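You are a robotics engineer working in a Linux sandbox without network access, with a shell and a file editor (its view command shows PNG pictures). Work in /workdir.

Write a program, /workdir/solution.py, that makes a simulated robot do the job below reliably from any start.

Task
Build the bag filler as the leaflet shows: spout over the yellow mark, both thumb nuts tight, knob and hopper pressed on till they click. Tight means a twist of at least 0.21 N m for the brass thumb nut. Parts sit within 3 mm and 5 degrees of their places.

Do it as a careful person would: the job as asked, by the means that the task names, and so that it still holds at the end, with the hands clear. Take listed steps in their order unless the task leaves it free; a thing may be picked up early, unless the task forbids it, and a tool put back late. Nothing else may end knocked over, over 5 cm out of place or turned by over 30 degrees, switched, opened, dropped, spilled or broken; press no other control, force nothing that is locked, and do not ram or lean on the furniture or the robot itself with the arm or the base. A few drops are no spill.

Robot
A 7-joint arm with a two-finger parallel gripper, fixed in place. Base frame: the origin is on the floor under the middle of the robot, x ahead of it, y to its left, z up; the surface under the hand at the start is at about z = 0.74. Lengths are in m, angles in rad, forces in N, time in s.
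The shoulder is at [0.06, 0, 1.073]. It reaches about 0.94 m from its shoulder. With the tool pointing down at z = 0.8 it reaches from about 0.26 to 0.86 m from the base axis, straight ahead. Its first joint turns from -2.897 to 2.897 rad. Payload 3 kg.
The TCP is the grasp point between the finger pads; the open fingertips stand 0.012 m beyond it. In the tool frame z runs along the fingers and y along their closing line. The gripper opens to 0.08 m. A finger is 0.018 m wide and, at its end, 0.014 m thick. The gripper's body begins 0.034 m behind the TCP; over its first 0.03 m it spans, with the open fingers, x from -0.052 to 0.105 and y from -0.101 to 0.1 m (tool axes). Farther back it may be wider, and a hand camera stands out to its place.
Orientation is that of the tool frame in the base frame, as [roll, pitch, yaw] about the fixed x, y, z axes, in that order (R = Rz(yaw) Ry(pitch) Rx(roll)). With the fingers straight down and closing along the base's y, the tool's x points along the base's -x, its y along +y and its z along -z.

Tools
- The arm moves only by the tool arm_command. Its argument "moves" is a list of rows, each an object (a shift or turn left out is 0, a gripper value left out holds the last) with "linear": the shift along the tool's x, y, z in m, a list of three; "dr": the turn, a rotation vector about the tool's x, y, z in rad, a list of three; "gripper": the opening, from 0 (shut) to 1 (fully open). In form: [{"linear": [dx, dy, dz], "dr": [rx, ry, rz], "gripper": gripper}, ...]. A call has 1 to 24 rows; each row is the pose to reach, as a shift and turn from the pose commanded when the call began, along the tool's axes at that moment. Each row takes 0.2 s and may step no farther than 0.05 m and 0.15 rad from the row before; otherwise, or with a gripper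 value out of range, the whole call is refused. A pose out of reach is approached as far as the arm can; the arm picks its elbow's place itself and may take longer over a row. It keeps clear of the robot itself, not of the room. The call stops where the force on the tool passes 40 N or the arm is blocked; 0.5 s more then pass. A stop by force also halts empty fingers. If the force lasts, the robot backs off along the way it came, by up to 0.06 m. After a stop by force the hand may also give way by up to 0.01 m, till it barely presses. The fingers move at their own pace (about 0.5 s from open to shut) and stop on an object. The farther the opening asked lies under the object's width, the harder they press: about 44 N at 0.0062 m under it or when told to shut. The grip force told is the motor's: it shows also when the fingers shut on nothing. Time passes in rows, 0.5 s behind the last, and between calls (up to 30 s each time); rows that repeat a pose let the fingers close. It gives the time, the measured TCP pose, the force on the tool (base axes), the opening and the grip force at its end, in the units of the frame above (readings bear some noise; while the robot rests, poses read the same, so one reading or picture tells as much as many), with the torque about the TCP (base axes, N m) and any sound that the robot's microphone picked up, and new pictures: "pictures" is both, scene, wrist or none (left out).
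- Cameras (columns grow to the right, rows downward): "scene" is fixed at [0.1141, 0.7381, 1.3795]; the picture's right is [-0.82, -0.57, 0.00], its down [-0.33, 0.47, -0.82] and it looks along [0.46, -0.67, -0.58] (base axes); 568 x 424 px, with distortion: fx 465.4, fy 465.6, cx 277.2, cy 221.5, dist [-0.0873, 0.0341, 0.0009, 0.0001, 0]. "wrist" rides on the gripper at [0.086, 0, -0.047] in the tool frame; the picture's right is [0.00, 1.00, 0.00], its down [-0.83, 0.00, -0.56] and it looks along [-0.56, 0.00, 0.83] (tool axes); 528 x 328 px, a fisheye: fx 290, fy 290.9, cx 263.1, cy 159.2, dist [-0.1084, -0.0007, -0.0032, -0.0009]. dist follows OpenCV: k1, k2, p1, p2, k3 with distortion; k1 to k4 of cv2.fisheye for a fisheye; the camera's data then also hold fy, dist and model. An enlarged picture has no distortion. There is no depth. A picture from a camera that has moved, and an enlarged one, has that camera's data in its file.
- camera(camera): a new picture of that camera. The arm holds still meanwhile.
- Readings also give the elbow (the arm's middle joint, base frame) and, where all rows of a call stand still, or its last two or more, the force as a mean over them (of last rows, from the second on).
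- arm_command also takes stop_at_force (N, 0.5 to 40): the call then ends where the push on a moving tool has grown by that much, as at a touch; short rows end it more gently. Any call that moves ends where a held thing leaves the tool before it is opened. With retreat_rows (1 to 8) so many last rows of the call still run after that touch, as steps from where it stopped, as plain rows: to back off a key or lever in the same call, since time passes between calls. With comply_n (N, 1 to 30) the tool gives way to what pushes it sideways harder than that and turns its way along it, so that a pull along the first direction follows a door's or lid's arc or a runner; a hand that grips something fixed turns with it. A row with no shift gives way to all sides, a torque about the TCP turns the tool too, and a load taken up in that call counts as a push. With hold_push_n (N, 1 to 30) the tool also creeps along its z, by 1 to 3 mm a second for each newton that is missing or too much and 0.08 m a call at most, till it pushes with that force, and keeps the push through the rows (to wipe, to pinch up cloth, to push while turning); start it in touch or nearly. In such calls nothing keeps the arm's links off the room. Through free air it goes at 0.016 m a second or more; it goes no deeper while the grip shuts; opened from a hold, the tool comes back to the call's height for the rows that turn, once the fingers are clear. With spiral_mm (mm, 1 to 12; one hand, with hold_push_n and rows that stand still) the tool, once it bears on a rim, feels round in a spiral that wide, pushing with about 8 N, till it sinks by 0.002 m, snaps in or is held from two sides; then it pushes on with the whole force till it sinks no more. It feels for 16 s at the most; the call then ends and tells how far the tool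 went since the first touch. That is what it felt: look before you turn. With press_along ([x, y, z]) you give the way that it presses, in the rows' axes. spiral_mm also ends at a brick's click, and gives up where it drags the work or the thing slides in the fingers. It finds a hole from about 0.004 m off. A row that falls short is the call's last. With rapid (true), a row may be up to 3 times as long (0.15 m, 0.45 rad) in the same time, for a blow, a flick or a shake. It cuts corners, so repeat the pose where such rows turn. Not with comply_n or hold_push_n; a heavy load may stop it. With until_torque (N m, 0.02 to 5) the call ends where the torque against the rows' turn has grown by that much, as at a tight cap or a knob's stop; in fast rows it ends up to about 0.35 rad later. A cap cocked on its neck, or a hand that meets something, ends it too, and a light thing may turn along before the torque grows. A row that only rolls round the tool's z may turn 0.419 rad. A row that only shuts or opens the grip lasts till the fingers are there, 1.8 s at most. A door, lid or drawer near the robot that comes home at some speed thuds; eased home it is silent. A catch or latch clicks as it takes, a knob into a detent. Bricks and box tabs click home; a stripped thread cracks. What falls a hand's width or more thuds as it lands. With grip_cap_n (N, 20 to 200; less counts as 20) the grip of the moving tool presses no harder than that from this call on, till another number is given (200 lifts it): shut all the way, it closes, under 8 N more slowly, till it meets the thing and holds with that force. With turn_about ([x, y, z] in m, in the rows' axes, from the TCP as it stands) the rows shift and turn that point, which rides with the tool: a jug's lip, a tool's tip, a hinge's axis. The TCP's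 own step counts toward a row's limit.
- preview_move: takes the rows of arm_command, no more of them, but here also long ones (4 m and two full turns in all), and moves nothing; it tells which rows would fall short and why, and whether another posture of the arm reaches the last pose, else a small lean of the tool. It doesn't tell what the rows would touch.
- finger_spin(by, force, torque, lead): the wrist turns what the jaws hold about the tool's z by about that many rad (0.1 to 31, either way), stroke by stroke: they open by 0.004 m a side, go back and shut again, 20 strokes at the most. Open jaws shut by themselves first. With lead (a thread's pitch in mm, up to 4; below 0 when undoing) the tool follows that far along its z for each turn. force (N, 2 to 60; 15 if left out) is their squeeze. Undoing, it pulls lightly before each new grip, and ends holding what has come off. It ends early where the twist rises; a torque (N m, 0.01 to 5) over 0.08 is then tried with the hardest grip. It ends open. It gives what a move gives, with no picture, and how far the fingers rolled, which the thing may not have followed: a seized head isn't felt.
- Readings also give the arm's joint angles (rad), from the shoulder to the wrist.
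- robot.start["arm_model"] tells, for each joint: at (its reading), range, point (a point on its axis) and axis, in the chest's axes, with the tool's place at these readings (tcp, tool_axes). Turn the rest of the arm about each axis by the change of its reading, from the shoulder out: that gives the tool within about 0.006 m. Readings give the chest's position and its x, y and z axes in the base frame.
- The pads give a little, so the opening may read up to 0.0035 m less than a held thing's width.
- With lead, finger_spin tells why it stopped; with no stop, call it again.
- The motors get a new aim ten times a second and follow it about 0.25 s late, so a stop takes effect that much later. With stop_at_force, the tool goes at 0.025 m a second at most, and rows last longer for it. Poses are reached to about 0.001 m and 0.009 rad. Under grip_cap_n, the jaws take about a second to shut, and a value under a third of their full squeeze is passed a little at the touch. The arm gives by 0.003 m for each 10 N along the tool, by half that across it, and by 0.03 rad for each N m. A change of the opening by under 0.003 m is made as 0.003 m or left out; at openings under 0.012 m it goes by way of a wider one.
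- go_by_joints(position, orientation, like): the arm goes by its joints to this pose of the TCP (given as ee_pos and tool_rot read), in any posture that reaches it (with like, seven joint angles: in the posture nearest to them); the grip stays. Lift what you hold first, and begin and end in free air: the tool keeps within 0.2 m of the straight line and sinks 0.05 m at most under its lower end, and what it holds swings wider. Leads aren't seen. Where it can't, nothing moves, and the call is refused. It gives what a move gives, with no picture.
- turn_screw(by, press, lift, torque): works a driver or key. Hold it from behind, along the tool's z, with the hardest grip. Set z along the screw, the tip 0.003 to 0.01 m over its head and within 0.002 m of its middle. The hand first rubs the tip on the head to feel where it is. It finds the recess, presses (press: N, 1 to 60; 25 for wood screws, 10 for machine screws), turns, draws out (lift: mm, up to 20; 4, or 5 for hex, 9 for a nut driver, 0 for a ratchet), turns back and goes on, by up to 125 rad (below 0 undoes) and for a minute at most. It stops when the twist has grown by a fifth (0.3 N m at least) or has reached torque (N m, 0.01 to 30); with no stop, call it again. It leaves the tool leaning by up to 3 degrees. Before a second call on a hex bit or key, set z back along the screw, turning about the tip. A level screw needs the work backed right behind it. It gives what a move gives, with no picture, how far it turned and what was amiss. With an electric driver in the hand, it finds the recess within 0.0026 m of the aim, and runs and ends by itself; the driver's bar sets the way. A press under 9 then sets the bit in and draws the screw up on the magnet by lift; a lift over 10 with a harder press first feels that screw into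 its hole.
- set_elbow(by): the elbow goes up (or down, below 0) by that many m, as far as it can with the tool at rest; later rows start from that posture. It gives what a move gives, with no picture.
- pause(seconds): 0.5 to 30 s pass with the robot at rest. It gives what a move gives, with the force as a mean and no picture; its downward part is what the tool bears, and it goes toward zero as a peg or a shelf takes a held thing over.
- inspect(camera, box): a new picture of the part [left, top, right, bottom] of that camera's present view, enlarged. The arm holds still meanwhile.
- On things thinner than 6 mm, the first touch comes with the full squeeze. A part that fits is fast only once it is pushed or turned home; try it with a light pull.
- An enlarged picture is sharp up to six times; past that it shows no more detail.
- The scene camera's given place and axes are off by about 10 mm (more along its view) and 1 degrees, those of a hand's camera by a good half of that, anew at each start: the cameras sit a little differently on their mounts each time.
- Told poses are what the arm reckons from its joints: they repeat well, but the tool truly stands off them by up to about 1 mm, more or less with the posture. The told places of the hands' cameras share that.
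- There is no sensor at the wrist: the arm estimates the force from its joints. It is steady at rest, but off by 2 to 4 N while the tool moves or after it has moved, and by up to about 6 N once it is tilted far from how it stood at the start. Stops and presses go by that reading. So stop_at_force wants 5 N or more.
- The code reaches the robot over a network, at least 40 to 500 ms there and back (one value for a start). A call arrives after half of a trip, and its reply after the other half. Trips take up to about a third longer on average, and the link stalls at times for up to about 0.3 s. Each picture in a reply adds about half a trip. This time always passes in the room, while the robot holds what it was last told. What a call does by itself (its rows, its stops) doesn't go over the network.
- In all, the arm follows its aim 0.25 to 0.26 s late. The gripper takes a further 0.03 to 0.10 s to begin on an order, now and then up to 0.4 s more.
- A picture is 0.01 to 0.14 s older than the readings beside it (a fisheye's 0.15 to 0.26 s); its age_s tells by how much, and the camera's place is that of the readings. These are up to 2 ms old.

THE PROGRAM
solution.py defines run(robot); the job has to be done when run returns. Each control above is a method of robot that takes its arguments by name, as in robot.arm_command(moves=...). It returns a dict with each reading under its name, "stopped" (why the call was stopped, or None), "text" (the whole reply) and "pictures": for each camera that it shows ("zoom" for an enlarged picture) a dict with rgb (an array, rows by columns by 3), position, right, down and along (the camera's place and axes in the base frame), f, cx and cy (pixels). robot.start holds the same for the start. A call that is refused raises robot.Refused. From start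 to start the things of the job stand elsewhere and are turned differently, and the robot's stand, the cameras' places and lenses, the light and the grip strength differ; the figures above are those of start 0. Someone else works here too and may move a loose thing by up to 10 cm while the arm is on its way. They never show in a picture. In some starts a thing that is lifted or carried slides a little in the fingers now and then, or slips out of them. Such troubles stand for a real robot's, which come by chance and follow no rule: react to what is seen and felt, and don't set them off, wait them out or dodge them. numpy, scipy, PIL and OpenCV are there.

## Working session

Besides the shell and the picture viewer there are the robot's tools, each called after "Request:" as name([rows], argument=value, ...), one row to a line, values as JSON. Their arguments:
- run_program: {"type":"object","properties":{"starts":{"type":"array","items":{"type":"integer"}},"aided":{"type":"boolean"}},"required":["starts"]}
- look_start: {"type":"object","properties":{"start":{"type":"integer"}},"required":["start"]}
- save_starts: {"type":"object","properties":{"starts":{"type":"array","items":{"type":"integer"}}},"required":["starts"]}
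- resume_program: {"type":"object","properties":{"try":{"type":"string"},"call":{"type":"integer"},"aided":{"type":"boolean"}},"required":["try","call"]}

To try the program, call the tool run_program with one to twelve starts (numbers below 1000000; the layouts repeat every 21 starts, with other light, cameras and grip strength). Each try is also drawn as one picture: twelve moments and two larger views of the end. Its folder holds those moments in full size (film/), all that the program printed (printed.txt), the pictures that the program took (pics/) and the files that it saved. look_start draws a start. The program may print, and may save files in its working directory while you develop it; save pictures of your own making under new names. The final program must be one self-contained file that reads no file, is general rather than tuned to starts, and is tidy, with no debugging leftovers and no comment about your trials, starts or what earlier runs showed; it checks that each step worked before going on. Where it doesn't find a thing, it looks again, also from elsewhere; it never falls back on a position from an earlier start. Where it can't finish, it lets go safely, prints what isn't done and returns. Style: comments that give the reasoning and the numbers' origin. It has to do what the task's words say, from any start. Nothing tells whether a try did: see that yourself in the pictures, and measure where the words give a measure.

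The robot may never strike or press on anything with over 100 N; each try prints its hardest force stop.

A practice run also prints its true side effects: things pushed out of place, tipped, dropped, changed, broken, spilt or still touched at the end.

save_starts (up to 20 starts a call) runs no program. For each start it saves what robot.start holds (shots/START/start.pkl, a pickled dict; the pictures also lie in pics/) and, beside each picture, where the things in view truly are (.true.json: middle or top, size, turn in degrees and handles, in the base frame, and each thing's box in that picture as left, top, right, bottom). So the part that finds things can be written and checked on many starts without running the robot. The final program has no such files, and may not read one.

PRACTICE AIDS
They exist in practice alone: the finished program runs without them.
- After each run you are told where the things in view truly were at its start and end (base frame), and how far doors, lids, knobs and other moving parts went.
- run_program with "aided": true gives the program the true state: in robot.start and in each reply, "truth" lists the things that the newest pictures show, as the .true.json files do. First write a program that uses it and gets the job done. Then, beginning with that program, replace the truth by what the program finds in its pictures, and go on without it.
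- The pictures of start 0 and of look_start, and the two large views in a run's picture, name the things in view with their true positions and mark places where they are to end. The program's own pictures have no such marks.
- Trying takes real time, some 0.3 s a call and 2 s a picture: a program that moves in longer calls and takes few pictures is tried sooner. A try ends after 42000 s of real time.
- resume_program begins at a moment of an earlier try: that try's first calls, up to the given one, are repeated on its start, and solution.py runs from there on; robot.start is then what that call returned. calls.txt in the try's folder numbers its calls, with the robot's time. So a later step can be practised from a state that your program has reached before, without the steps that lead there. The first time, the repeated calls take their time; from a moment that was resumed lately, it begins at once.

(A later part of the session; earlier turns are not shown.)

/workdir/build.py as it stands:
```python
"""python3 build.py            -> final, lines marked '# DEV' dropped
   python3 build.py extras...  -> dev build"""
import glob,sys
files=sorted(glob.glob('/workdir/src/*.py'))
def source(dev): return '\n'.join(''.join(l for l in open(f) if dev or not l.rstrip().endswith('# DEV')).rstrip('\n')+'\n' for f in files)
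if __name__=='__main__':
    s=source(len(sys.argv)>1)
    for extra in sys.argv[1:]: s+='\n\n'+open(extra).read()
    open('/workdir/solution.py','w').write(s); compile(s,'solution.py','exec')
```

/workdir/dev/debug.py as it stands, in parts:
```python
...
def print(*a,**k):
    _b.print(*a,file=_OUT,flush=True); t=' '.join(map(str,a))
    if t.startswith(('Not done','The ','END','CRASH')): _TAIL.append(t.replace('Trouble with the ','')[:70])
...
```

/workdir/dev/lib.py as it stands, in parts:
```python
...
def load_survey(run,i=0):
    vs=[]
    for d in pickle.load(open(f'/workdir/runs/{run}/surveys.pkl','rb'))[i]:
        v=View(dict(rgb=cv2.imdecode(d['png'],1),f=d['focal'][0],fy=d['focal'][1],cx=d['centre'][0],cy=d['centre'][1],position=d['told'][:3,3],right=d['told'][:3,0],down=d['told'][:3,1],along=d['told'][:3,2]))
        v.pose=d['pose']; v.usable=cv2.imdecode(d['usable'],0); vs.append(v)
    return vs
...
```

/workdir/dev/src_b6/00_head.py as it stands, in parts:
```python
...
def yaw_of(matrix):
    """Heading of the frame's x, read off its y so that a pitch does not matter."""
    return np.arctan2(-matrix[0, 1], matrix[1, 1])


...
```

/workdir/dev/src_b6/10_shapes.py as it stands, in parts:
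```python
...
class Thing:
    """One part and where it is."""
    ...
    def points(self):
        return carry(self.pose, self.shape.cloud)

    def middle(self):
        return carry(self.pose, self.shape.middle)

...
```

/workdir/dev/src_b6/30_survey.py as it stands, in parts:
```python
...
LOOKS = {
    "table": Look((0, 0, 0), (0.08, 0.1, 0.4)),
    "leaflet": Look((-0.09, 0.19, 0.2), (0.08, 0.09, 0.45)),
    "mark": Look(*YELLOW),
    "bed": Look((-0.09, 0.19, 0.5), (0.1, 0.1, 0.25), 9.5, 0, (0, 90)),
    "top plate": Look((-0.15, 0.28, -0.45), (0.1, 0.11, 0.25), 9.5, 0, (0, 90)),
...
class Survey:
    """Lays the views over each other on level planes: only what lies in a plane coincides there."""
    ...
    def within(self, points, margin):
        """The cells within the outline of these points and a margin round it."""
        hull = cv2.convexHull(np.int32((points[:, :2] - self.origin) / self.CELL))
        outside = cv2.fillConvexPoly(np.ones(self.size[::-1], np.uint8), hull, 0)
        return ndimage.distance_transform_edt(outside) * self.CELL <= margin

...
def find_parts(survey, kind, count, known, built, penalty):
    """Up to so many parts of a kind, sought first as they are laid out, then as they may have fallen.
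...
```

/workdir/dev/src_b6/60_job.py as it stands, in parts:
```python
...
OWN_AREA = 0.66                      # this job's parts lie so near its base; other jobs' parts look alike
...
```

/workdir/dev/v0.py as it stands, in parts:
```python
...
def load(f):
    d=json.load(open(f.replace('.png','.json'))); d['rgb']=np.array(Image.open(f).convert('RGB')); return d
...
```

Request:
run_program(starts=[62,66,69,71,74,75,76,77,78,79,80,81])

```text
start 62: the program ran to its end; ended at 1249 s after 470 calls; force stops 0; side effects: none; picture: runs/022_start62/film.png
truly, at the start (base frame, m): filler base middle [0.556, 0.181, 0.827], turned -91.0 degrees; long sleeve middle [0.76, 0.245, 0.795], turned 90.0 degrees; short sleeve middle [0.667, 0.171, 0.753], turned -62.0 degrees; long sleeve middle [0.76, 0.065, 0.795], turned 90.0 degrees; short sleeve middle [0.689, 0.069, 0.753], turned 11.0 degrees; white slide bed middle [0.64, 0.35, 0.748], turned 0.0 degrees; steel spout middle [0.836, -0.151, 0.76], turned -133.0 degrees; green portion slide middle [0.527, -0.046, 0.756], turned 21.0 degrees; grey top plate middle [0.673, 0.44, 0.745], turned 1.0 degrees; green hopper lid middle [0.5, -0.206, 0.756], turned 92.0 degrees; brass thumb nut middle [0.515, 0.419, 0.748], turned 87.0 degrees; brass thumb nut middle [0.644, 0.015, 0.748], turned 53.0 degrees; red slide knob middle [0.766, -0.039, 0.756], turned 93.0 degrees; hopper middle [0.712, -0.169, 0.779], turned 14.0 degrees
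truly, at the end (base frame, m): filler base middle [0.556, 0.181, 0.827], turned -91.0 degrees; long sleeve middle [0.559, 0.281, 0.801], turned 97.0 degrees; short sleeve middle [0.559, 0.28, 0.873], turned -173.0 degrees; long sleeve middle [0.554, 0.081, 0.801], turned 104.0 degrees; short sleeve middle [0.554, 0.08, 0.873], turned -80.0 degrees; white slide bed middle [0.556, 0.181, 0.857], turned -91.0 degrees; steel spout middle [0.557, 0.222, 0.838], turned -163.0 degrees; green portion slide middle [0.527, -0.046, 0.756], turned 21.0 degrees; grey top plate middle [0.673, 0.44, 0.745], turned 1.0 degrees; green hopper lid middle [0.5, -0.206, 0.756], turned 92.0 degrees; brass thumb nut middle [0.515, 0.419, 0.748], turned 87.0 degrees; brass thumb nut middle [0.644, 0.015, 0.748], turned 53.0 degrees; red slide knob middle [0.766, -0.039, 0.756], turned 93.0 degrees; hopper middle [0.712, -0.169, 0.779], turned 14.0 degrees
Not done: slide, top plate, nut, nut, knob, hopper, lid. | END real 5843

start 66: the program ran to its end; ended at 1369 s after 538 calls; force stops 1, the hardest at 40 N; side effects: none; picture: runs/022_start66/film.png
truly, at the start (base frame, m): filler base middle [0.511, -0.156, 0.827], turned 145.0 degrees; long sleeve middle [0.757, -0.3, 0.795], turned 48.0 degrees; short sleeve middle [0.771, -0.198, 0.753], turned -102.0 degrees; long sleeve middle [0.637, -0.435, 0.795], turned 48.0 degrees; short sleeve middle [0.716, -0.33, 0.761], turned 78.0 degrees; white slide bed middle [0.658, -0.054, 0.748], turned -54.0 degrees; steel spout middle [0.538, -0.339, 0.76], turned 145.0 degrees; green portion slide middle [0.355, -0.396, 0.756], turned -52.0 degrees; grey top plate middle [0.83, -0.057, 0.745], turned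 -44.0 degrees; green hopper lid middle [0.189, -0.485, 0.756], turned -51.0 degrees; brass thumb nut middle [0.584, -0.388, 0.748], turned 26.0 degrees; brass thumb nut middle [0.653, -0.263, 0.748], turned 130.0 degrees; red slide knob middle [0.31, -0.538, 0.756], turned 146.0 degrees; hopper middle [0.447, -0.534, 0.779], turned 27.0 degrees
truly, at the end (base frame, m): filler base middle [0.511, -0.156, 0.827], turned 145.0 degrees; long sleeve middle [0.594, -0.214, 0.801], turned 48.0 degrees; short sleeve middle [0.43, -0.099, 0.873], turned -106.0 degrees; long sleeve middle [0.429, -0.1, 0.801], turned 58.0 degrees; short sleeve middle [0.594, -0.214, 0.872], turned 0.0 degrees; white slide bed middle [0.512, -0.156, 0.857], turned 145.0 degrees; steel spout middle [0.545, -0.179, 0.838], turned -176.0 degrees; green portion slide middle [0.355, -0.396, 0.756], turned -52.0 degrees; grey top plate middle [0.83, -0.057, 0.745], turned -44.0 degrees; green hopper lid middle [0.189, -0.485, 0.756], turned -51.0 degrees; brass thumb nut middle [0.584, -0.388, 0.748], turned 26.0 degrees; brass thumb nut middle [0.653, -0.263, 0.748], turned 130.0 degrees; red slide knob middle [0.31, -0.538, 0.756], turned 146.0 degrees; hopper middle [0.447, -0.534, 0.779], turned 27.0 degrees; red mill body middle [0.071, -0.807, 0.832], turned -135.0 degrees; wooden mill drawer middle [0.17, -0.672, 0.762], turned -135.0 degrees
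Not done: slide, top plate, nut, nut, knob, hopper, lid. | END real 6137

start 69: the program ran to its end; ended at 1041 s after 466 calls; force stops 0; side effects: none; picture: runs/022_start69/film.png
truly, at the start (base frame, m): filler base middle [0.575, 0.305, 0.827], turned -90.0 degrees; long sleeve middle [0.77, 0.42, 0.795], turned 91.0 degrees; short sleeve middle [0.634, 0.665, 0.753], turned -2.0 degrees; long sleeve middle [0.774, 0.24, 0.795], turned 91.0 degrees; short sleeve middle [0.705, 0.185, 0.753], turned -179.0 degrees; white slide bed middle [0.606, 0.523, 0.748], turned -8.0 degrees; steel spout middle [0.681, 0.292, 0.76], turned -127.0 degrees; green portion slide middle [0.525, 0.094, 0.756], turned 4.0 degrees; grey top plate middle [0.678, 0.62, 0.745], turned 4.0 degrees; green hopper lid middle [0.54, -0.067, 0.756], turned -129.0 degrees; brass thumb nut middle [0.441, 0.312, 0.748], turned 70.0 degrees; brass thumb nut middle [0.71, 0.133, 0.748], turned -128.0 degrees; red slide knob middle [0.477, 0.425, 0.756], turned -147.0 degrees; hopper middle [0.772, 0.015, 0.779], turned 10.0 degrees
truly, at the end (base frame, m): filler base middle [0.575, 0.305, 0.827], turned -90.0 degrees; long sleeve middle [0.575, 0.405, 0.801], turned 142.0 degrees; short sleeve middle [0.575, 0.206, 0.873], turned -167.0 degrees; long sleeve middle [0.575, 0.206, 0.801], turned 107.0 degrees; short sleeve middle [0.575, 0.406, 0.873], turned 120.0 degrees; white slide bed middle [0.575, 0.306, 0.857], turned -90.0 degrees; steel spout middle [0.574, 0.346, 0.838], turned 96.0 degrees; green portion slide middle [0.446, 0.112, 0.756], turned 4.0 degrees; grey top plate middle [0.678, 0.62, 0.745], turned 4.0 degrees; green hopper lid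 middle [0.54, -0.067, 0.756], turned -129.0 degrees; brass thumb nut middle [0.441, 0.312, 0.748], turned 70.0 degrees; brass thumb nut middle [0.71, 0.133, 0.748], turned -128.0 degrees; red slide knob middle [0.477, 0.425, 0.756], turned -147.0 degrees; hopper middle [0.772, 0.015, 0.779], turned 10.0 degrees
Not done: slide, top plate, nut, nut, knob, hopper, lid. | END real 5127

start 71: the program ran to its end; ended at 1551 s after 606 calls; force stops 0; side effects: none; picture: runs/022_start71/film.png
truly, at the start (base frame, m): filler base middle [0.574, 0.111, 0.827], turned -93.0 degrees; long sleeve middle [0.754, 0.181, 0.795], turned 94.0 degrees; short sleeve middle [0.769, 0.252, 0.753], turned 67.0 degrees; long sleeve middle [0.768, 0.002, 0.795], turned 94.0 degrees; short sleeve middle [0.695, 0.135, 0.753], turned 51.0 degrees; white slide bed middle [0.668, 0.332, 0.748], turned -3.0 degrees; steel spout middle [0.679, -0.018, 0.76], turned 92.0 degrees; green portion slide middle [0.641, -0.105, 0.756], turned 2.0 degrees; grey top plate middle [0.555, 0.433, 0.745], turned -3.0 degrees; green hopper lid middle [0.65, -0.22, 0.756], turned -14.0 degrees; brass thumb nut middle [0.715, 0.247, 0.748], turned 101.0 degrees; brass thumb nut middle [0.753, -0.102, 0.748], turned -38.0 degrees; red slide knob middle [0.398, 0.01, 0.756], turned 141.0 degrees; hopper middle [0.8, -0.239, 0.779], turned 67.0 degrees; grinding cone middle [0.655, -0.355, 0.783], turned -90.0 degrees; wooden mill drawer middle [0.596, -0.455, 0.762], turned -90.0 degrees
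truly, at the end (base frame, m): filler base middle [0.574, 0.111, 0.827], turned -92.0 degrees; long sleeve middle [0.578, 0.211, 0.801], turned 107.0 degrees; short sleeve middle [0.569, 0.011, 0.873], turned 95.0 degrees; long sleeve middle [0.57, 0.011, 0.801], turned 92.0 degrees; short sleeve middle [0.578, 0.211, 0.873], turned -41.0 degrees; white slide bed middle [0.574, 0.112, 0.857], turned -92.0 degrees; steel spout middle [0.575, 0.151, 0.838], turned 45.0 degrees; green portion slide middle [0.641, -0.105, 0.756], turned 2.0 degrees; grey top plate middle [0.555, 0.433, 0.745], turned -3.0 degrees; green hopper lid middle [0.65, -0.22, 0.756], turned -14.0 degrees; brass thumb nut middle [0.715, 0.247, 0.748], turned 101.0 degrees; brass thumb nut middle [0.753, -0.102, 0.748], turned -38.0 degrees; red slide knob middle [0.398, 0.01, 0.756], turned 141.0 degrees; hopper middle [0.8, -0.239, 0.779], turned 67.0 degrees; leaflet middle [0.914, 0.114, 0.873], turned -91.0 degrees
Not done: slide, top plate, nut, nut, knob, hopper, lid. | END real 6712

start 74: the program ran to its end; ended at 1211 s after 529 calls; force stops 0; side effects: none; picture: runs/022_start74/film.png
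truly, at the start (base frame, m): filler base middle [0.351, 0.349, 0.827], turned -45.0 degrees; long sleeve middle [0.534, 0.636, 0.795], turned 124.0 degrees; short sleeve middle [0.429, 0.58, 0.753], turned 0.0 degrees; long sleeve middle [0.635, 0.487, 0.795], turned 124.0 degrees; short sleeve middle [0.38, 0.463, 0.753], turned -21.0 degrees; white slide bed middle [0.343, 0.619, 0.748], turned 50.0 degrees; steel spout middle [0.53, 0.464, 0.76], turned 136.0 degrees; green portion slide middle [0.595, 0.337, 0.756], turned 52.0 degrees; grey top plate middle [0.221, 0.647, 0.745], turned 55.0 degrees; green hopper lid middle [0.701, 0.167, 0.756], turned -50.0 degrees; brass thumb nut middle [0.359, 0.518, 0.748], turned 128.0 degrees; brass thumb nut middle [0.468, 0.125, 0.748], turned 37.0 degrees; red slide knob middle [0.474, 0.706, 0.756], turned -58.0 degrees; hopper middle [0.809, 0.343, 0.779], turned 153.0 degrees
truly, at the end (base frame, m): filler base middle [0.351, 0.348, 0.827], turned -45.0 degrees; long sleeve middle [0.28, 0.419, 0.801], turned 46.0 degrees; short sleeve middle [0.422, 0.277, 0.873], turned -30.0 degrees; short sleeve middle [0.28, 0.419, 0.873], turned 9.0 degrees; white slide bed middle [0.35, 0.348, 0.857], turned -45.0 degrees; steel spout middle [0.322, 0.376, 0.837], turned 105.0 degrees; green portion slide middle [0.595, 0.337, 0.756], turned 52.0 degrees; grey top plate middle [0.221, 0.647, 0.745], turned 55.0 degrees; green hopper lid middle [0.701, 0.167, 0.756], turned -50.0 degrees; brass thumb nut middle [0.359, 0.518, 0.748], turned 128.0 degrees; brass thumb nut middle [0.468, 0.125, 0.748], turned 37.0 degrees; red slide knob middle [0.474, 0.706, 0.756], turned -58.0 degrees; hopper middle [0.809, 0.343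, 0.779], turned 153.0 degrees
Not done: slide, top plate, nut, nut, knob, hopper, lid. | END real 5759

start 75: the program ran to its end; ended at 1190 s after 459 calls; force stops 0; side effects: none; picture: runs/022_start75/film.png
truly, at the start (base frame, m): filler base middle [0.575, 0.305, 0.827], turned -90.0 degrees; long sleeve middle [0.777, 0.458, 0.795], turned 85.0 degrees; short sleeve middle [0.761, 0.421, 0.761], turned 12.0 degrees; long sleeve middle [0.76, 0.279, 0.795], turned 85.0 degrees; short sleeve middle [0.656, 0.637, 0.763], turned 176.0 degrees; white slide bed middle [0.499, 0.499, 0.748], turned 12.0 degrees; steel spout middle [0.631, -0.014, 0.76], turned 103.0 degrees; green portion slide middle [0.614, 0.111, 0.756], turned 180.0 degrees; grey top plate middle [0.584, 0.612, 0.745], turned 6.0 degrees; green hopper lid middle [0.417, 0.049, 0.756], turned -86.0 degrees; brass thumb nut middle [0.699, 0.437, 0.748], turned -148.0 degrees; brass thumb nut middle [0.683, 0.335, 0.748], turned 38.0 degrees; red slide knob middle [0.456, 0.241, 0.756], turned -179.0 degrees; hopper middle [0.852, 0.024, 0.779], turned 109.0 degrees; grinding cone middle [0.655, -0.155, 0.783], turned -90.0 degrees; wooden mill drawer middle [0.596, -0.255, 0.762], turned -90.0 degrees
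truly, at the end (base frame, m): filler base middle [0.575, 0.305, 0.827], turned -90.0 degrees; long sleeve middle [0.575, 0.405, 0.801], turned 144.0 degrees; short sleeve middle [0.575, 0.205, 0.873], turned 85.0 degrees; long sleeve middle [0.575, 0.206, 0.801], turned 84.0 degrees; short sleeve middle [0.575, 0.405, 0.873], turned 160.0 degrees; white slide bed middle [0.576, 0.305, 0.857], turned -90.0 degrees; steel spout middle [0.576, 0.345, 0.837], turned 90.0 degrees; green portion slide middle [0.614, 0.111, 0.756], turned 180.0 degrees; grey top plate middle [0.584, 0.612, 0.745], turned 6.0 degrees; green hopper lid middle [0.417, 0.049, 0.756], turned -86.0 degrees; brass thumb nut middle [0.699, 0.437, 0.748], turned -148.0 degrees; brass thumb nut middle [0.683, 0.335, 0.748], turned 38.0 degrees; red slide knob middle [0.456, 0.241, 0.756], turned -179.0 degrees; hopper middle [0.852, 0.024, 0.779], turned 109.0 degrees
Not done: slide, top plate, nut, nut, knob, hopper, lid. | END real 5780

start 76: the program ran to its end; ended at 1022 s after 471 calls; force stops 0; side effects: none; picture: runs/022_start76/film.png
truly, at the start (base frame, m): filler base middle [0.279, 0.415, 0.827], turned 41.0 degrees; long sleeve middle [0.451, 0.68, 0.795], turned 121.0 degrees; short sleeve middle [0.184, 0.848, 0.753], turned 80.0 degrees; long sleeve middle [0.544, 0.526, 0.795], turned 121.0 degrees; short sleeve middle [0.322, 0.778, 0.753], turned 38.0 degrees; white slide bed middle [0.182, 0.532, 0.748], turned 50.0 degrees; steel spout middle [0.742, 0.444, 0.76], turned 5.0 degrees; green portion slide middle [0.336, 0.266, 0.756], turned 73.0 degrees; grey top plate middle [0.19, 0.766, 0.745], turned 47.0 degrees; green hopper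 lid middle [0.542, 0.329, 0.756], turned -24.0 degrees; brass thumb nut middle [0.41, 0.393, 0.748], turned -140.0 degrees; brass thumb nut middle [0.372, 0.719, 0.748], turned 47.0 degrees; red slide knob middle [0.319, 0.687, 0.756], turned 30.0 degrees; hopper middle [0.631, 0.473, 0.779], turned 137.0 degrees
truly, at the end (base frame, m): filler base middle [0.279, 0.415, 0.827], turned 41.0 degrees; long sleeve middle [0.355, 0.48, 0.802], turned 167.0 degrees; short sleeve middle [0.356, 0.48, 0.873], turned -74.0 degrees; long sleeve middle [0.203, 0.35, 0.801], turned 124.0 degrees; short sleeve middle [0.203, 0.349, 0.873], turned -141.0 degrees; white slide bed middle [0.279, 0.415, 0.857], turned 40.0 degrees; steel spout middle [0.249, 0.389, 0.837], turned 40.0 degrees; green portion slide middle [0.336, 0.266, 0.756], turned 73.0 degrees; grey top plate middle [0.19, 0.766, 0.745], turned 47.0 degrees; green hopper lid middle [0.542, 0.329, 0.756], turned -24.0 degrees; brass thumb nut middle [0.41, 0.393, 0.748], turned -140.0 degrees; brass thumb nut middle [0.372, 0.719, 0.748], turned 47.0 degrees; red slide knob middle [0.319, 0.687, 0.756], turned 30.0 degrees; hopper middle [0.631, 0.473, 0.779], turned 137.0 degrees
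Not done: slide, top plate, nut, nut, knob, hopper, lid. | END real 5267

start 77: the program ran to its end; ended at 1066 s after 478 calls; force stops 0; side effects: none; picture: runs/022_start77/film.png
truly, at the start (base frame, m): filler base middle [0.398, 0.559, 0.827], turned -44.0 degrees; long sleeve middle [0.445, 0.737, 0.795], turned 141.0 degrees; short sleeve middle [0.175, 0.757, 0.764], turned 4.0 degrees; long sleeve middle [0.585, 0.624, 0.795], turned 141.0 degrees; short sleeve middle [0.658, 0.521, 0.753], turned 63.0 degrees; white slide bed middle [0.306, 0.74, 0.748], turned 49.0 degrees; steel spout middle [0.579, 0.473, 0.76], turned -171.0 degrees; green portion slide middle [0.441, 0.31, 0.756], turned -15.0 degrees; grey top plate middle [0.207, 0.759, 0.745], turned 46.0 degrees; green hopper lid middle [0.661, 0.257, 0.756], turned 128.0 degrees; brass thumb nut middle [0.349, 0.421, 0.748], turned 67.0 degrees; brass thumb nut middle [0.413, 0.668, 0.748], turned 144.0 degrees; red slide knob middle [0.514, 0.566, 0.756], turned -49.0 degrees; hopper middle [0.763, 0.476, 0.779], turned 63.0 degrees; wooden mill drawer middle [0.814, 0.17, 0.762], turned -45.0 degrees; grinding cone middle [0.785, 0.283, 0.783], turned -45.0 degrees
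truly, at the end (base frame, m): filler base middle [0.398, 0.559, 0.827], turned -44.0 degrees; long sleeve middle [0.325, 0.628, 0.801], turned 169.0 degrees; short sleeve middle [0.326, 0.628, 0.873], turned -8.0 degrees; long sleeve middle [0.47, 0.489, 0.801], turned 157.0 degrees; short sleeve middle [0.471, 0.489, 0.873], turned 139.0 degrees; white slide bed middle [0.398, 0.559, 0.857], turned -44.0 degrees; steel spout middle [0.371, 0.586, 0.838], turned 143.0 degrees; green portion slide middle [0.441, 0.31, 0.756], turned -15.0 degrees; grey top plate middle [0.207, 0.759, 0.745], turned 46.0 degrees; green hopper lid middle [0.661, 0.257, 0.756], turned 128.0 degrees; brass thumb nut middle [0.349, 0.421, 0.748], turned 67.0 degrees; brass thumb nut middle [0.413, 0.668, 0.748], turned 144.0 degrees; red slide knob middle [0.514, 0.566, 0.756], turned -49.0 degrees; hopper middle [0.763, 0.476, 0.779], turned 63.0 degrees
Not done: slide, top plate, nut, nut, knob, hopper, lid. | END real 5338

start 78: the program ran to its end; ended at 1350 s after 603 calls; force stops 0; side effects: none; picture: runs/022_start78/film.png
truly, at the start (base frame, m): filler base middle [0.228, 0.536, 0.827], turned 116.0 degrees; long sleeve middle [0.392, 0.756, 0.795], turned 135.0 degrees; short sleeve middle [0.247, 0.725, 0.753], turned -91.0 degrees; long sleeve middle [0.52, 0.629, 0.795], turned 135.0 degrees; short sleeve middle [0.455, 0.599, 0.753], turned 14.0 degrees; white slide bed middle [0.205, 0.771, 0.748], turned 45.0 degrees; steel spout middle [0.643, 0.454, 0.76], turned 105.0 degrees; green portion slide middle [0.439, 0.463, 0.756], turned 42.0 degrees; grey top plate middle [0.099, 0.8, 0.745], turned 57.0 degrees; green hopper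 lid middle [0.408, 0.279, 0.756], turned -129.0 degrees; brass thumb nut middle [0.338, 0.649, 0.748], turned -118.0 degrees; brass thumb nut middle [0.542, 0.376, 0.748], turned -98.0 degrees; red slide knob middle [0.385, 0.599, 0.756], turned -34.0 degrees; hopper middle [0.62, 0.572, 0.779], turned 142.0 degrees
truly, at the end (base frame, m): filler base middle [0.228, 0.536, 0.827], turned 116.0 degrees; long sleeve middle [0.185, 0.625, 0.801], turned -178.0 degrees; short sleeve middle [0.185, 0.625, 0.873], turned 15.0 degrees; long sleeve middle [0.272, 0.446, 0.801], turned 137.0 degrees; short sleeve middle [0.272, 0.446, 0.872], turned 6.0 degrees; white slide bed middle [0.229, 0.536, 0.857], turned 116.0 degrees; steel spout middle [0.246, 0.5, 0.837], turned 56.0 degrees; green portion slide middle [0.439, 0.463, 0.756], turned 42.0 degrees; grey top plate middle [0.099, 0.8, 0.745], turned 57.0 degrees; green hopper lid middle [0.408, 0.279, 0.756], turned -129.0 degrees; brass thumb nut middle [0.338, 0.649, 0.748], turned -118.0 degrees; brass thumb nut middle [0.542, 0.376, 0.748], turned -98.0 degrees; red slide knob middle [0.385, 0.599, 0.756], turned -34.0 degrees; hopper middle [0.62, 0.572, 0.779], turned 142.0 degrees
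Not done: slide, top plate, nut, nut, knob, hopper, lid. | END real 6182

start 79: the program ran to its end; ended at 1169 s after 521 calls; force stops 0; side effects: none; picture: runs/022_start79/film.png
truly, at the start (base frame, m): filler base middle [0.238, 0.475, 0.827], turned -122.0 degrees; long sleeve middle [0.41, 0.75, 0.795], turned 135.0 degrees; short sleeve middle [0.483, 0.593, 0.753], turned -159.0 degrees; long sleeve middle [0.536, 0.622, 0.795], turned 135.0 degrees; short sleeve middle [0.51, 0.376, 0.753], turned -31.0 degrees; white slide bed middle [0.254, 0.752, 0.748], turned -131.0 degrees; steel spout middle [0.497, 0.525, 0.76], turned 119.0 degrees; green portion slide middle [0.396, 0.423, 0.756], turned 39.0 degrees; grey top plate middle [0.199, 0.827, 0.745], turned 47.0 degrees; green hopper lid middle [0.439, 0.268, 0.756], turned -96.0 degrees; brass thumb nut middle [0.273, 0.675, 0.748], turned 48.0 degrees; brass thumb nut middle [0.433, 0.613, 0.748], turned 150.0 degrees; red slide knob middle [0.34, 0.71, 0.756], turned 117.0 degrees; hopper middle [0.587, 0.471, 0.779], turned 111.0 degrees
truly, at the end (base frame, m): filler base middle [0.238, 0.475, 0.827], turned -122.0 degrees; long sleeve middle [0.185, 0.39, 0.802], turned -170.0 degrees; short sleeve middle [0.292, 0.559, 0.873], turned -147.0 degrees; long sleeve middle [0.291, 0.56, 0.801], turned 153.0 degrees; short sleeve middle [0.184, 0.39, 0.873], turned 2.0 degrees; white slide bed middle [0.238, 0.475, 0.857], turned -122.0 degrees; steel spout middle [0.258, 0.509, 0.837], turned 176.0 degrees; green portion slide middle [0.396, 0.423, 0.756], turned 39.0 degrees; grey top plate middle [0.199, 0.827, 0.745], turned 47.0 degrees; green hopper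 lid middle [0.439, 0.268, 0.756], turned -96.0 degrees; brass thumb nut middle [0.273, 0.675, 0.748], turned 48.0 degrees; brass thumb nut middle [0.433, 0.613, 0.748], turned 150.0 degrees; red slide knob middle [0.34, 0.71, 0.756], turned 117.0 degrees; hopper middle [0.587, 0.471, 0.779], turned 111.0 degrees
Not done: slide, top plate, nut, nut, knob, hopper, lid. | END real 5507

start 80: the program ran to its end; ended at 995 s after 460 calls; force stops 0; side effects: none; picture: runs/022_start80/film.png
truly, at the start (base frame, m): filler base middle [0.457, 0.274, 0.827], turned 21.0 degrees; long sleeve middle [0.735, 0.328, 0.795], turned 89.0 degrees; short sleeve middle [0.696, 0.096, 0.753], turned -2.0 degrees; long sleeve middle [0.733, 0.148, 0.795], turned 89.0 degrees; short sleeve middle [0.728, -0.014, 0.753], turned 108.0 degrees; white slide bed middle [0.592, 0.435, 0.748], turned -3.0 degrees; steel spout middle [0.582, 0.001, 0.76], turned -47.0 degrees; green portion slide middle [0.517, -0.198, 0.756], turned -72.0 degrees; grey top plate middle [0.572, 0.536, 0.745], turned -5.0 degrees; green hopper lid middle [0.644, -0.134, 0.756], turned 173.0 degrees; brass thumb nut middle [0.478, -0.042, 0.748], turned -1.0 degrees; brass thumb nut middle [0.637, 0.141, 0.748], turned 1.0 degrees; red slide knob middle [0.583, 0.1, 0.756], turned 128.0 degrees; hopper middle [0.864, -0.086, 0.779], turned 178.0 degrees; grinding cone middle [0.655, -0.255, 0.783], turned -90.0 degrees; wooden mill drawer middle [0.596, -0.355, 0.762], turned -90.0 degrees
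truly, at the end (base frame, m): filler base middle [0.457, 0.274, 0.827], turned 21.0 degrees; long sleeve middle [0.55, 0.31, 0.801], turned 105.0 degrees; long sleeve middle [0.364, 0.239, 0.801], turned 104.0 degrees; short sleeve middle [0.551, 0.309, 0.873], turned 173.0 degrees; white slide bed middle [0.456, 0.275, 0.857], turned 21.0 degrees; steel spout middle [0.419, 0.259, 0.838], turned 5.0 degrees; green portion slide middle [0.517, -0.198, 0.756], turned -72.0 degrees; grey top plate middle [0.572, 0.536, 0.745], turned -5.0 degrees; green hopper lid middle [0.644, -0.134, 0.756], turned 173.0 degrees; brass thumb nut middle [0.637, 0.141, 0.748], turned 1.0 degrees; hopper middle [0.864, -0.086, 0.779], turned 178.0 degrees
Not done: slide, top plate, nut, nut, knob, hopper, lid. | END real 4749

start 81: the program ran to its end; ended at 1068 s after 469 calls; force stops 0; side effects: none; picture: runs/022_start81/film.png
truly, at the start (base frame, m): filler base middle [0.541, 0.267, 0.827], turned -94.0 degrees; long sleeve middle [0.78, 0.358, 0.795], turned 88.0 degrees; short sleeve middle [0.689, 0.203, 0.753], turned 81.0 degrees; long sleeve middle [0.772, 0.178, 0.795], turned 88.0 degrees; short sleeve middle [0.755, 0.103, 0.753], turned -2.0 degrees; white slide bed middle [0.621, 0.467, 0.748], turned 3.0 degrees; steel spout middle [0.702, 0.103, 0.76], turned 16.0 degrees; green portion slide middle [0.569, 0.054, 0.756], turned -3.0 degrees; grey top plate middle [0.57, 0.564, 0.745], turned 8.0 degrees; green hopper lid middle [0.697, -0.084, 0.756], turned -91.0 degrees; brass thumb nut middle [0.788, 0.419, 0.748], turned -9.0 degrees; brass thumb nut middle [0.652, 0.275, 0.748], turned 41.0 degrees; red slide knob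 middle [0.694, 0.037, 0.756], turned 147.0 degrees; hopper middle [0.862, -0.047, 0.779], turned -117.0 degrees
truly, at the end (base frame, m): filler base middle [0.541, 0.267, 0.827], turned -94.0 degrees; long sleeve middle [0.549, 0.367, 0.801], turned 154.0 degrees; short sleeve middle [0.549, 0.366, 0.873], turned 92.0 degrees; long sleeve middle [0.534, 0.167, 0.801], turned 94.0 degrees; white slide bed middle [0.542, 0.267, 0.857], turned -94.0 degrees; steel spout middle [0.545, 0.307, 0.837], turned -34.0 degrees; green portion slide middle [0.569, 0.054, 0.756], turned -3.0 degrees; grey top plate middle [0.57, 0.564, 0.745], turned 8.0 degrees; brass thumb nut middle [0.788, 0.419, 0.748], turned -9.0 degrees; brass thumb nut middle [0.652, 0.275, 0.748], turned 41.0 degrees; hopper middle [0.862, -0.047, 0.779], turned -117.0 degrees
Not done: slide, top plate, nut, nut, knob, hopper, lid. | END real 5074
```

```bash
cd /workdir; awk '/^SLIDE/{f=1} f' runs/022_start62/log.txt | cut -c1-170 | head -24; for s in 62 66 69 71 74 75 76 77 78 79 80 81; do echo $s $(grep -m1 SURVEY runs/022_start$s/log.txt | grep -o 'sli\[[^r]*r[0-9.]*') $(grep -c Trouble runs/022_start$s/log.txt); awk '/^SLIDE/{exit} /Trouble/' runs/022_start$s/log.txt; done; grep -n -B6 -A3 '40 N\|passed' runs/022_start66/log.txt | cut -c1-200 | head -30
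```

```text
SLIDE call 220 sim 533 cpu 154 real 2798
Trouble with the slide: no slide is to be seen.
SURVEY call 257 sim 607 cpu 219 real 3182 [0.2 -1.8 6.7 3.2 5.3 1.1] top[673 439 745]r1.6 hop[712 -170 779]r1.8 lid[499 -206 756]r1.8 nut[644 14 748]r1.8 nut[515 418 748]
SLIDE call 257 sim 607 cpu 219 real 3182
Trouble with the slide: no slide is to be seen.
SURVEY call 293 sim 708 cpu 295 real 3737 [0.2 -1.8 6.7 3.2 5.3 1.1] top[674 439 745]r1.6 hop[712 -170 779]r1.7 lid[499 -206 756]r1.8 nut[515 418 748]r1.8 nut[644 14 748]
SLIDE call 293 sim 708 cpu 295 real 3737
Trouble with the slide: no slide is to be seen.
SURVEY call 325 sim 804 cpu 371 real 4186 [0.2 -1.8 6.7 3.2 5.3 1.1] top[674 439 745]r1.6 hop[712 -170 779]r1.8 lid[499 -206 756]r1.8 nut[644 14 748]r1.9 nut[515 418 748]
SLIDE call 325 sim 804 cpu 371 real 4186
Trouble with the slide: no slide is to be seen.
   untwist [90.9 -31.1 -161.4 182.9 -27.6 150.4 22.3] [-85.1 -31.1 0.0 182.9 0.0 150.4 0.3] [409.7 -398.5 1130.1] [-12.9 14.9 -98.0] #94
     > 351 go_by_joints 
   untwisted 1 [-50.8 3.7 -34.9 183.8 1.0 146.6 -0.9] #94
SURVEY call 363 sim 913 cpu 441 real 4593 [0.2 -1.8 6.7 3.2 5.3 1.1] top[674 439 745]r1.6 hop[712 -170 779]r1.7 lid[499 -206 756]r1.8 nut[515 418 748]r1.8 nut[644 14 748]
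SLIDE call 363 sim 913 cpu 441 real 4593
Trouble with the slide: no slide is to be seen.
SURVEY call 399 sim 1016 cpu 517 real 5052 [0.2 -1.8 6.7 3.2 5.3 1.1] top[673 439 745]r1.5 hop[712 -170 779]r1.7 lid[499 -206 756]r1.7 nut[644 14 748]r1.8 nut[515 418 748
SLIDE call 399 sim 1016 cpu 517 real 5052
Trouble with the slide: no slide is to be seen.
SURVEY call 431 sim 1110 cpu 601 real 5396 [0.2 -1.8 6.7 3.2 5.3 1.1] top[674 439 745]r1.6 hop[712 -170 779]r1.8 lid[499 -206 756]r1.8 nut[644 14 748]r1.8 nut[515 418 748
SLIDE call 431 sim 1110 cpu 601 real 5396
Trouble with the slide: no slide is to be seen.
   untwist [-22.9 -5.1 -115.2 189.5 -3.7 161.8 3.3] [-140.2 -5.1 0.0 189.5 0.0 161.8 -0.0] [140.5 -471.9 1129.6] [-5.8 33.9 -93.9] #94
62 8
66 9
Trouble with the short sleeve: the fingers did not get round the short sleeve.
69 sli[522 127 756]r1.2 8
71 9
Trouble with the bed: the bed slipped out of the fingers.
74 sli[568 357 756]r1.1 9
Trouble with the short sleeve: the short sleeve is not where it was seen.
75 8
76 8
77 8
78 10
Trouble with the bed: the bed does not go on.
Trouble with the spout: the spout is not where it was seen.
79 9
Trouble with the spout: the spout is no longer as it was gripped.
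80 8
81 8
77-   look base [-0.3 -0.8 -1.1 0.0 0.0 -5.7] 0.906 #82
78-   host [0.1 0.3 -0.0 0.0 0.0 1.1] #83
79-   hover [0.3 -0.7 -0.5] 0.907 0.74 0 #84
80-   grip 19 44.1 [-0.8 0.5 -0.5] [-0.3 -0.3 -0.0 -2.6 6.0 3.0] #85
81-   first [-0.3 -0.6 0.1 -0.0 -0.5 -0.0] 0.767 0.722 #89
82-   slide [-0.1 0.2 0.1 -0.0 -0.7 -0.0] 0.725 0.28 #93
83:     > 263 arm_command stops so far: 1, the hardest at 40 N | stopped in row 14: the force on the tool passed its limit at 40 N (the readings are from after the stop); the commanded pose is now the
84-   down [0.1 0.2 -0.1] [-0.9 0.4 1.6] #93
85-   look short sleeve [-0.2 -0.9 -0.4 0.0 0.0 -0.0] 0.884 #94
86-   check [0.1 -0.5 -0.0 -0.0 0.0 -0.0] #95
--
95-SURVEY call 374 sim 891 cpu 428 real 4414 [1.8 5.1 -3.3 -7.0 2.9 3.5] top[830 -57 745]r1.5 sli[136 -479 783]L96r0.8 hop[447 -534 779]r1.7 lid[189 -485 756]r1.5 nut[584 -389 748]r1.8 nut[653 -263 74
96-SLIDE call 374 sim 891 cpu 428 real 4414
97-   aside slide [190.4 -335.5] [-30.8 3.2 45.0] 95.8 0 20 4.98 #95
98-   hover [30.5 13.6 -5.4] 0.425 0.74 95.8 #96
99-Trouble with the slide: the slide is not where it was seen.
100-   untwist [-52.7 -4.5 107.7 189.7 3.3 161.4 -3.3] [56.7 -4.5 0.0 189.7 0.0 161.4 -0.1] [463.9 257.4 1129.8] [-28.9 -18.0 -94.0] #96
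101:     > 395 go_by_joints stops so far: 1, the hardest at 40 N
102-   untwisted 1 [11.3 -2.1 45.0 189.4 1.0 161.6 -1.0] #96
103-SURVEY call 416 sim 1005 cpu 501 real 4943 [1.8 5.1 -3.3 -7.0 2.9 3.5] top[830 -57 745]r1.5 sli[382 -375 756]r1.0 hop[447 -534 779]r1.7 lid[189 -485 756]r1.8 nut[583 -388 748]r1.8 nut[653 -263 748
104-SLIDE call 416 sim 1005 cpu 501 real 4943
--
112-   plan 0.184 [-0.0 -0.0] 0 447 [-30.0 0.0 27.0] 0 #99
113-   look bed [-0.4 -0.3 -0.4 0.0 0.0 0.6] 0.943 #100
114-   host [-0.2 -0.3 -0.0 -0.0 -0.0 0.5] #101
115-   hover [-24.9 31.1 -0.0] 0.795 0.74 1.21e-06 #102
116-Trouble with the slide: the slide is not where it was seen.
117-   untwist [40.7 -4.0 112.9 189.4 2.8 161.4 -2.4] [155.1 -4.0 0.0 189.4 0.0 161.4 0.2] [69.3 480.2 1129.2] [-0.6 -34.1 -94.0] #102
118:     > 485 go_by_joints stops so far: 1, the hardest at 40 N
119-   untwisted 1 [136.1 -1.7 19.0 189.4 0.2 161.1 0.0] #102
```

```bash
cd /workdir && cat > dev/t_findslide.py <<'EOF'
exec(open("/workdir/dev/lib.py").read())
for r in sys.argv[1:]:
    vs=load_survey(r,0); st=pickle.load(open(f'/workdir/runs/{r}/states.pkl','rb')); st=st[min(st)]
    sv=Survey(vs); built=[Thing(*t) for t in st['built']]; known=built+[Thing(*t) for t in st['loose'] if t[0] in ('bed','top plate')]
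    for b in st['boards']: sv.on_table&=~sv.within(Thing(*b).points(),0)
    sv.on_table&=sv.within(built[0].middle()[None],OWN_AREA)
    out=[]
    for cut in ((19,17) if r.endswith(('62','66')) else (17,)):
        LOOKS['slide']=LOOKS['slide']._replace(cut=cut)
        ps=find_parts(sv,'slide',1,known,built,lambda p:0)
        out.append(f'cut {cut}: '+' '.join(f'{np.round(p.middle()*1e3)} {np.degrees(yaw_of(p.pose)):.0f} r{RANKS[p]:.2f}' for p in ps))
    print(r,' | '.join(out),flush=True)
EOF
(OMP_NUM_THREADS=1 python3 dev/t_findslide.py 022_start{62,69,71,74,75,76} 021_start{41,57,60,61,63,64} > /tmp/a.txt 2>&1 &  OMP_NUM_THREADS=1 python3 dev/t_findslide.py 022_start{66,77,78,79,80,81} 021_start{65,67,68,70,72,73} > /tmp/b.txt 2>&1; wait); cat /tmp/a.txt /tmp/b.txt
```

```text
022_start62 cut 19:  | cut 17: [526. -46. 756.] 21 r1.59
022_start69 cut 17: [525.  94. 756.] 4 r1.56
022_start71 cut 17: [ 641. -104.  756.] 2 r1.44
022_start74 cut 17: [594. 336. 756.] 52 r1.45
022_start75 cut 17: [614. 111. 756.] 180 r1.47
022_start76 cut 17: [336. 265. 756.] 73 r1.49
021_start41 cut 17: [526. -45. 756.] 21 r1.58
021_start57 cut 17: [439. 464. 756.] 42 r1.44
021_start60 cut 17: [568.  54. 756.] -3 r1.46
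021_start61 cut 17: [ 600. -133.  756.] -145 r1.39
021_start63 cut 17: [542. -83. 756.] -27 r1.51
021_start64 cut 17: [598.  57. 756.] 179 r1.54
022_start66 cut 19:  | cut 17: [ 355. -395.  756.] -52 r1.48
022_start77 cut 17: [444. 311. 756.] -15 r1.53
022_start78 cut 17: [440. 463. 756.] 42 r1.47
022_start79 cut 17: [396. 422. 756.] 39 r1.48
022_start80 cut 17: [ 517. -198.  756.] -72 r1.57
022_start81 cut 17: [569.  54. 756.] -3 r1.48
021_start65 cut 17: [536. 354. 756.] 52 r1.44
021_start67 cut 17: [605. -27. 756.] -3 r1.43
021_start68 cut 17: [616. -32. 756.] 10 r1.41
021_start70 cut 17: [526. -84. 756.] 3 r1.54
021_start72 cut 17: [644. -48. 756.] -0 r1.48
021_start73 cut 17: [528. -27. 756.] 3 r1.52
```

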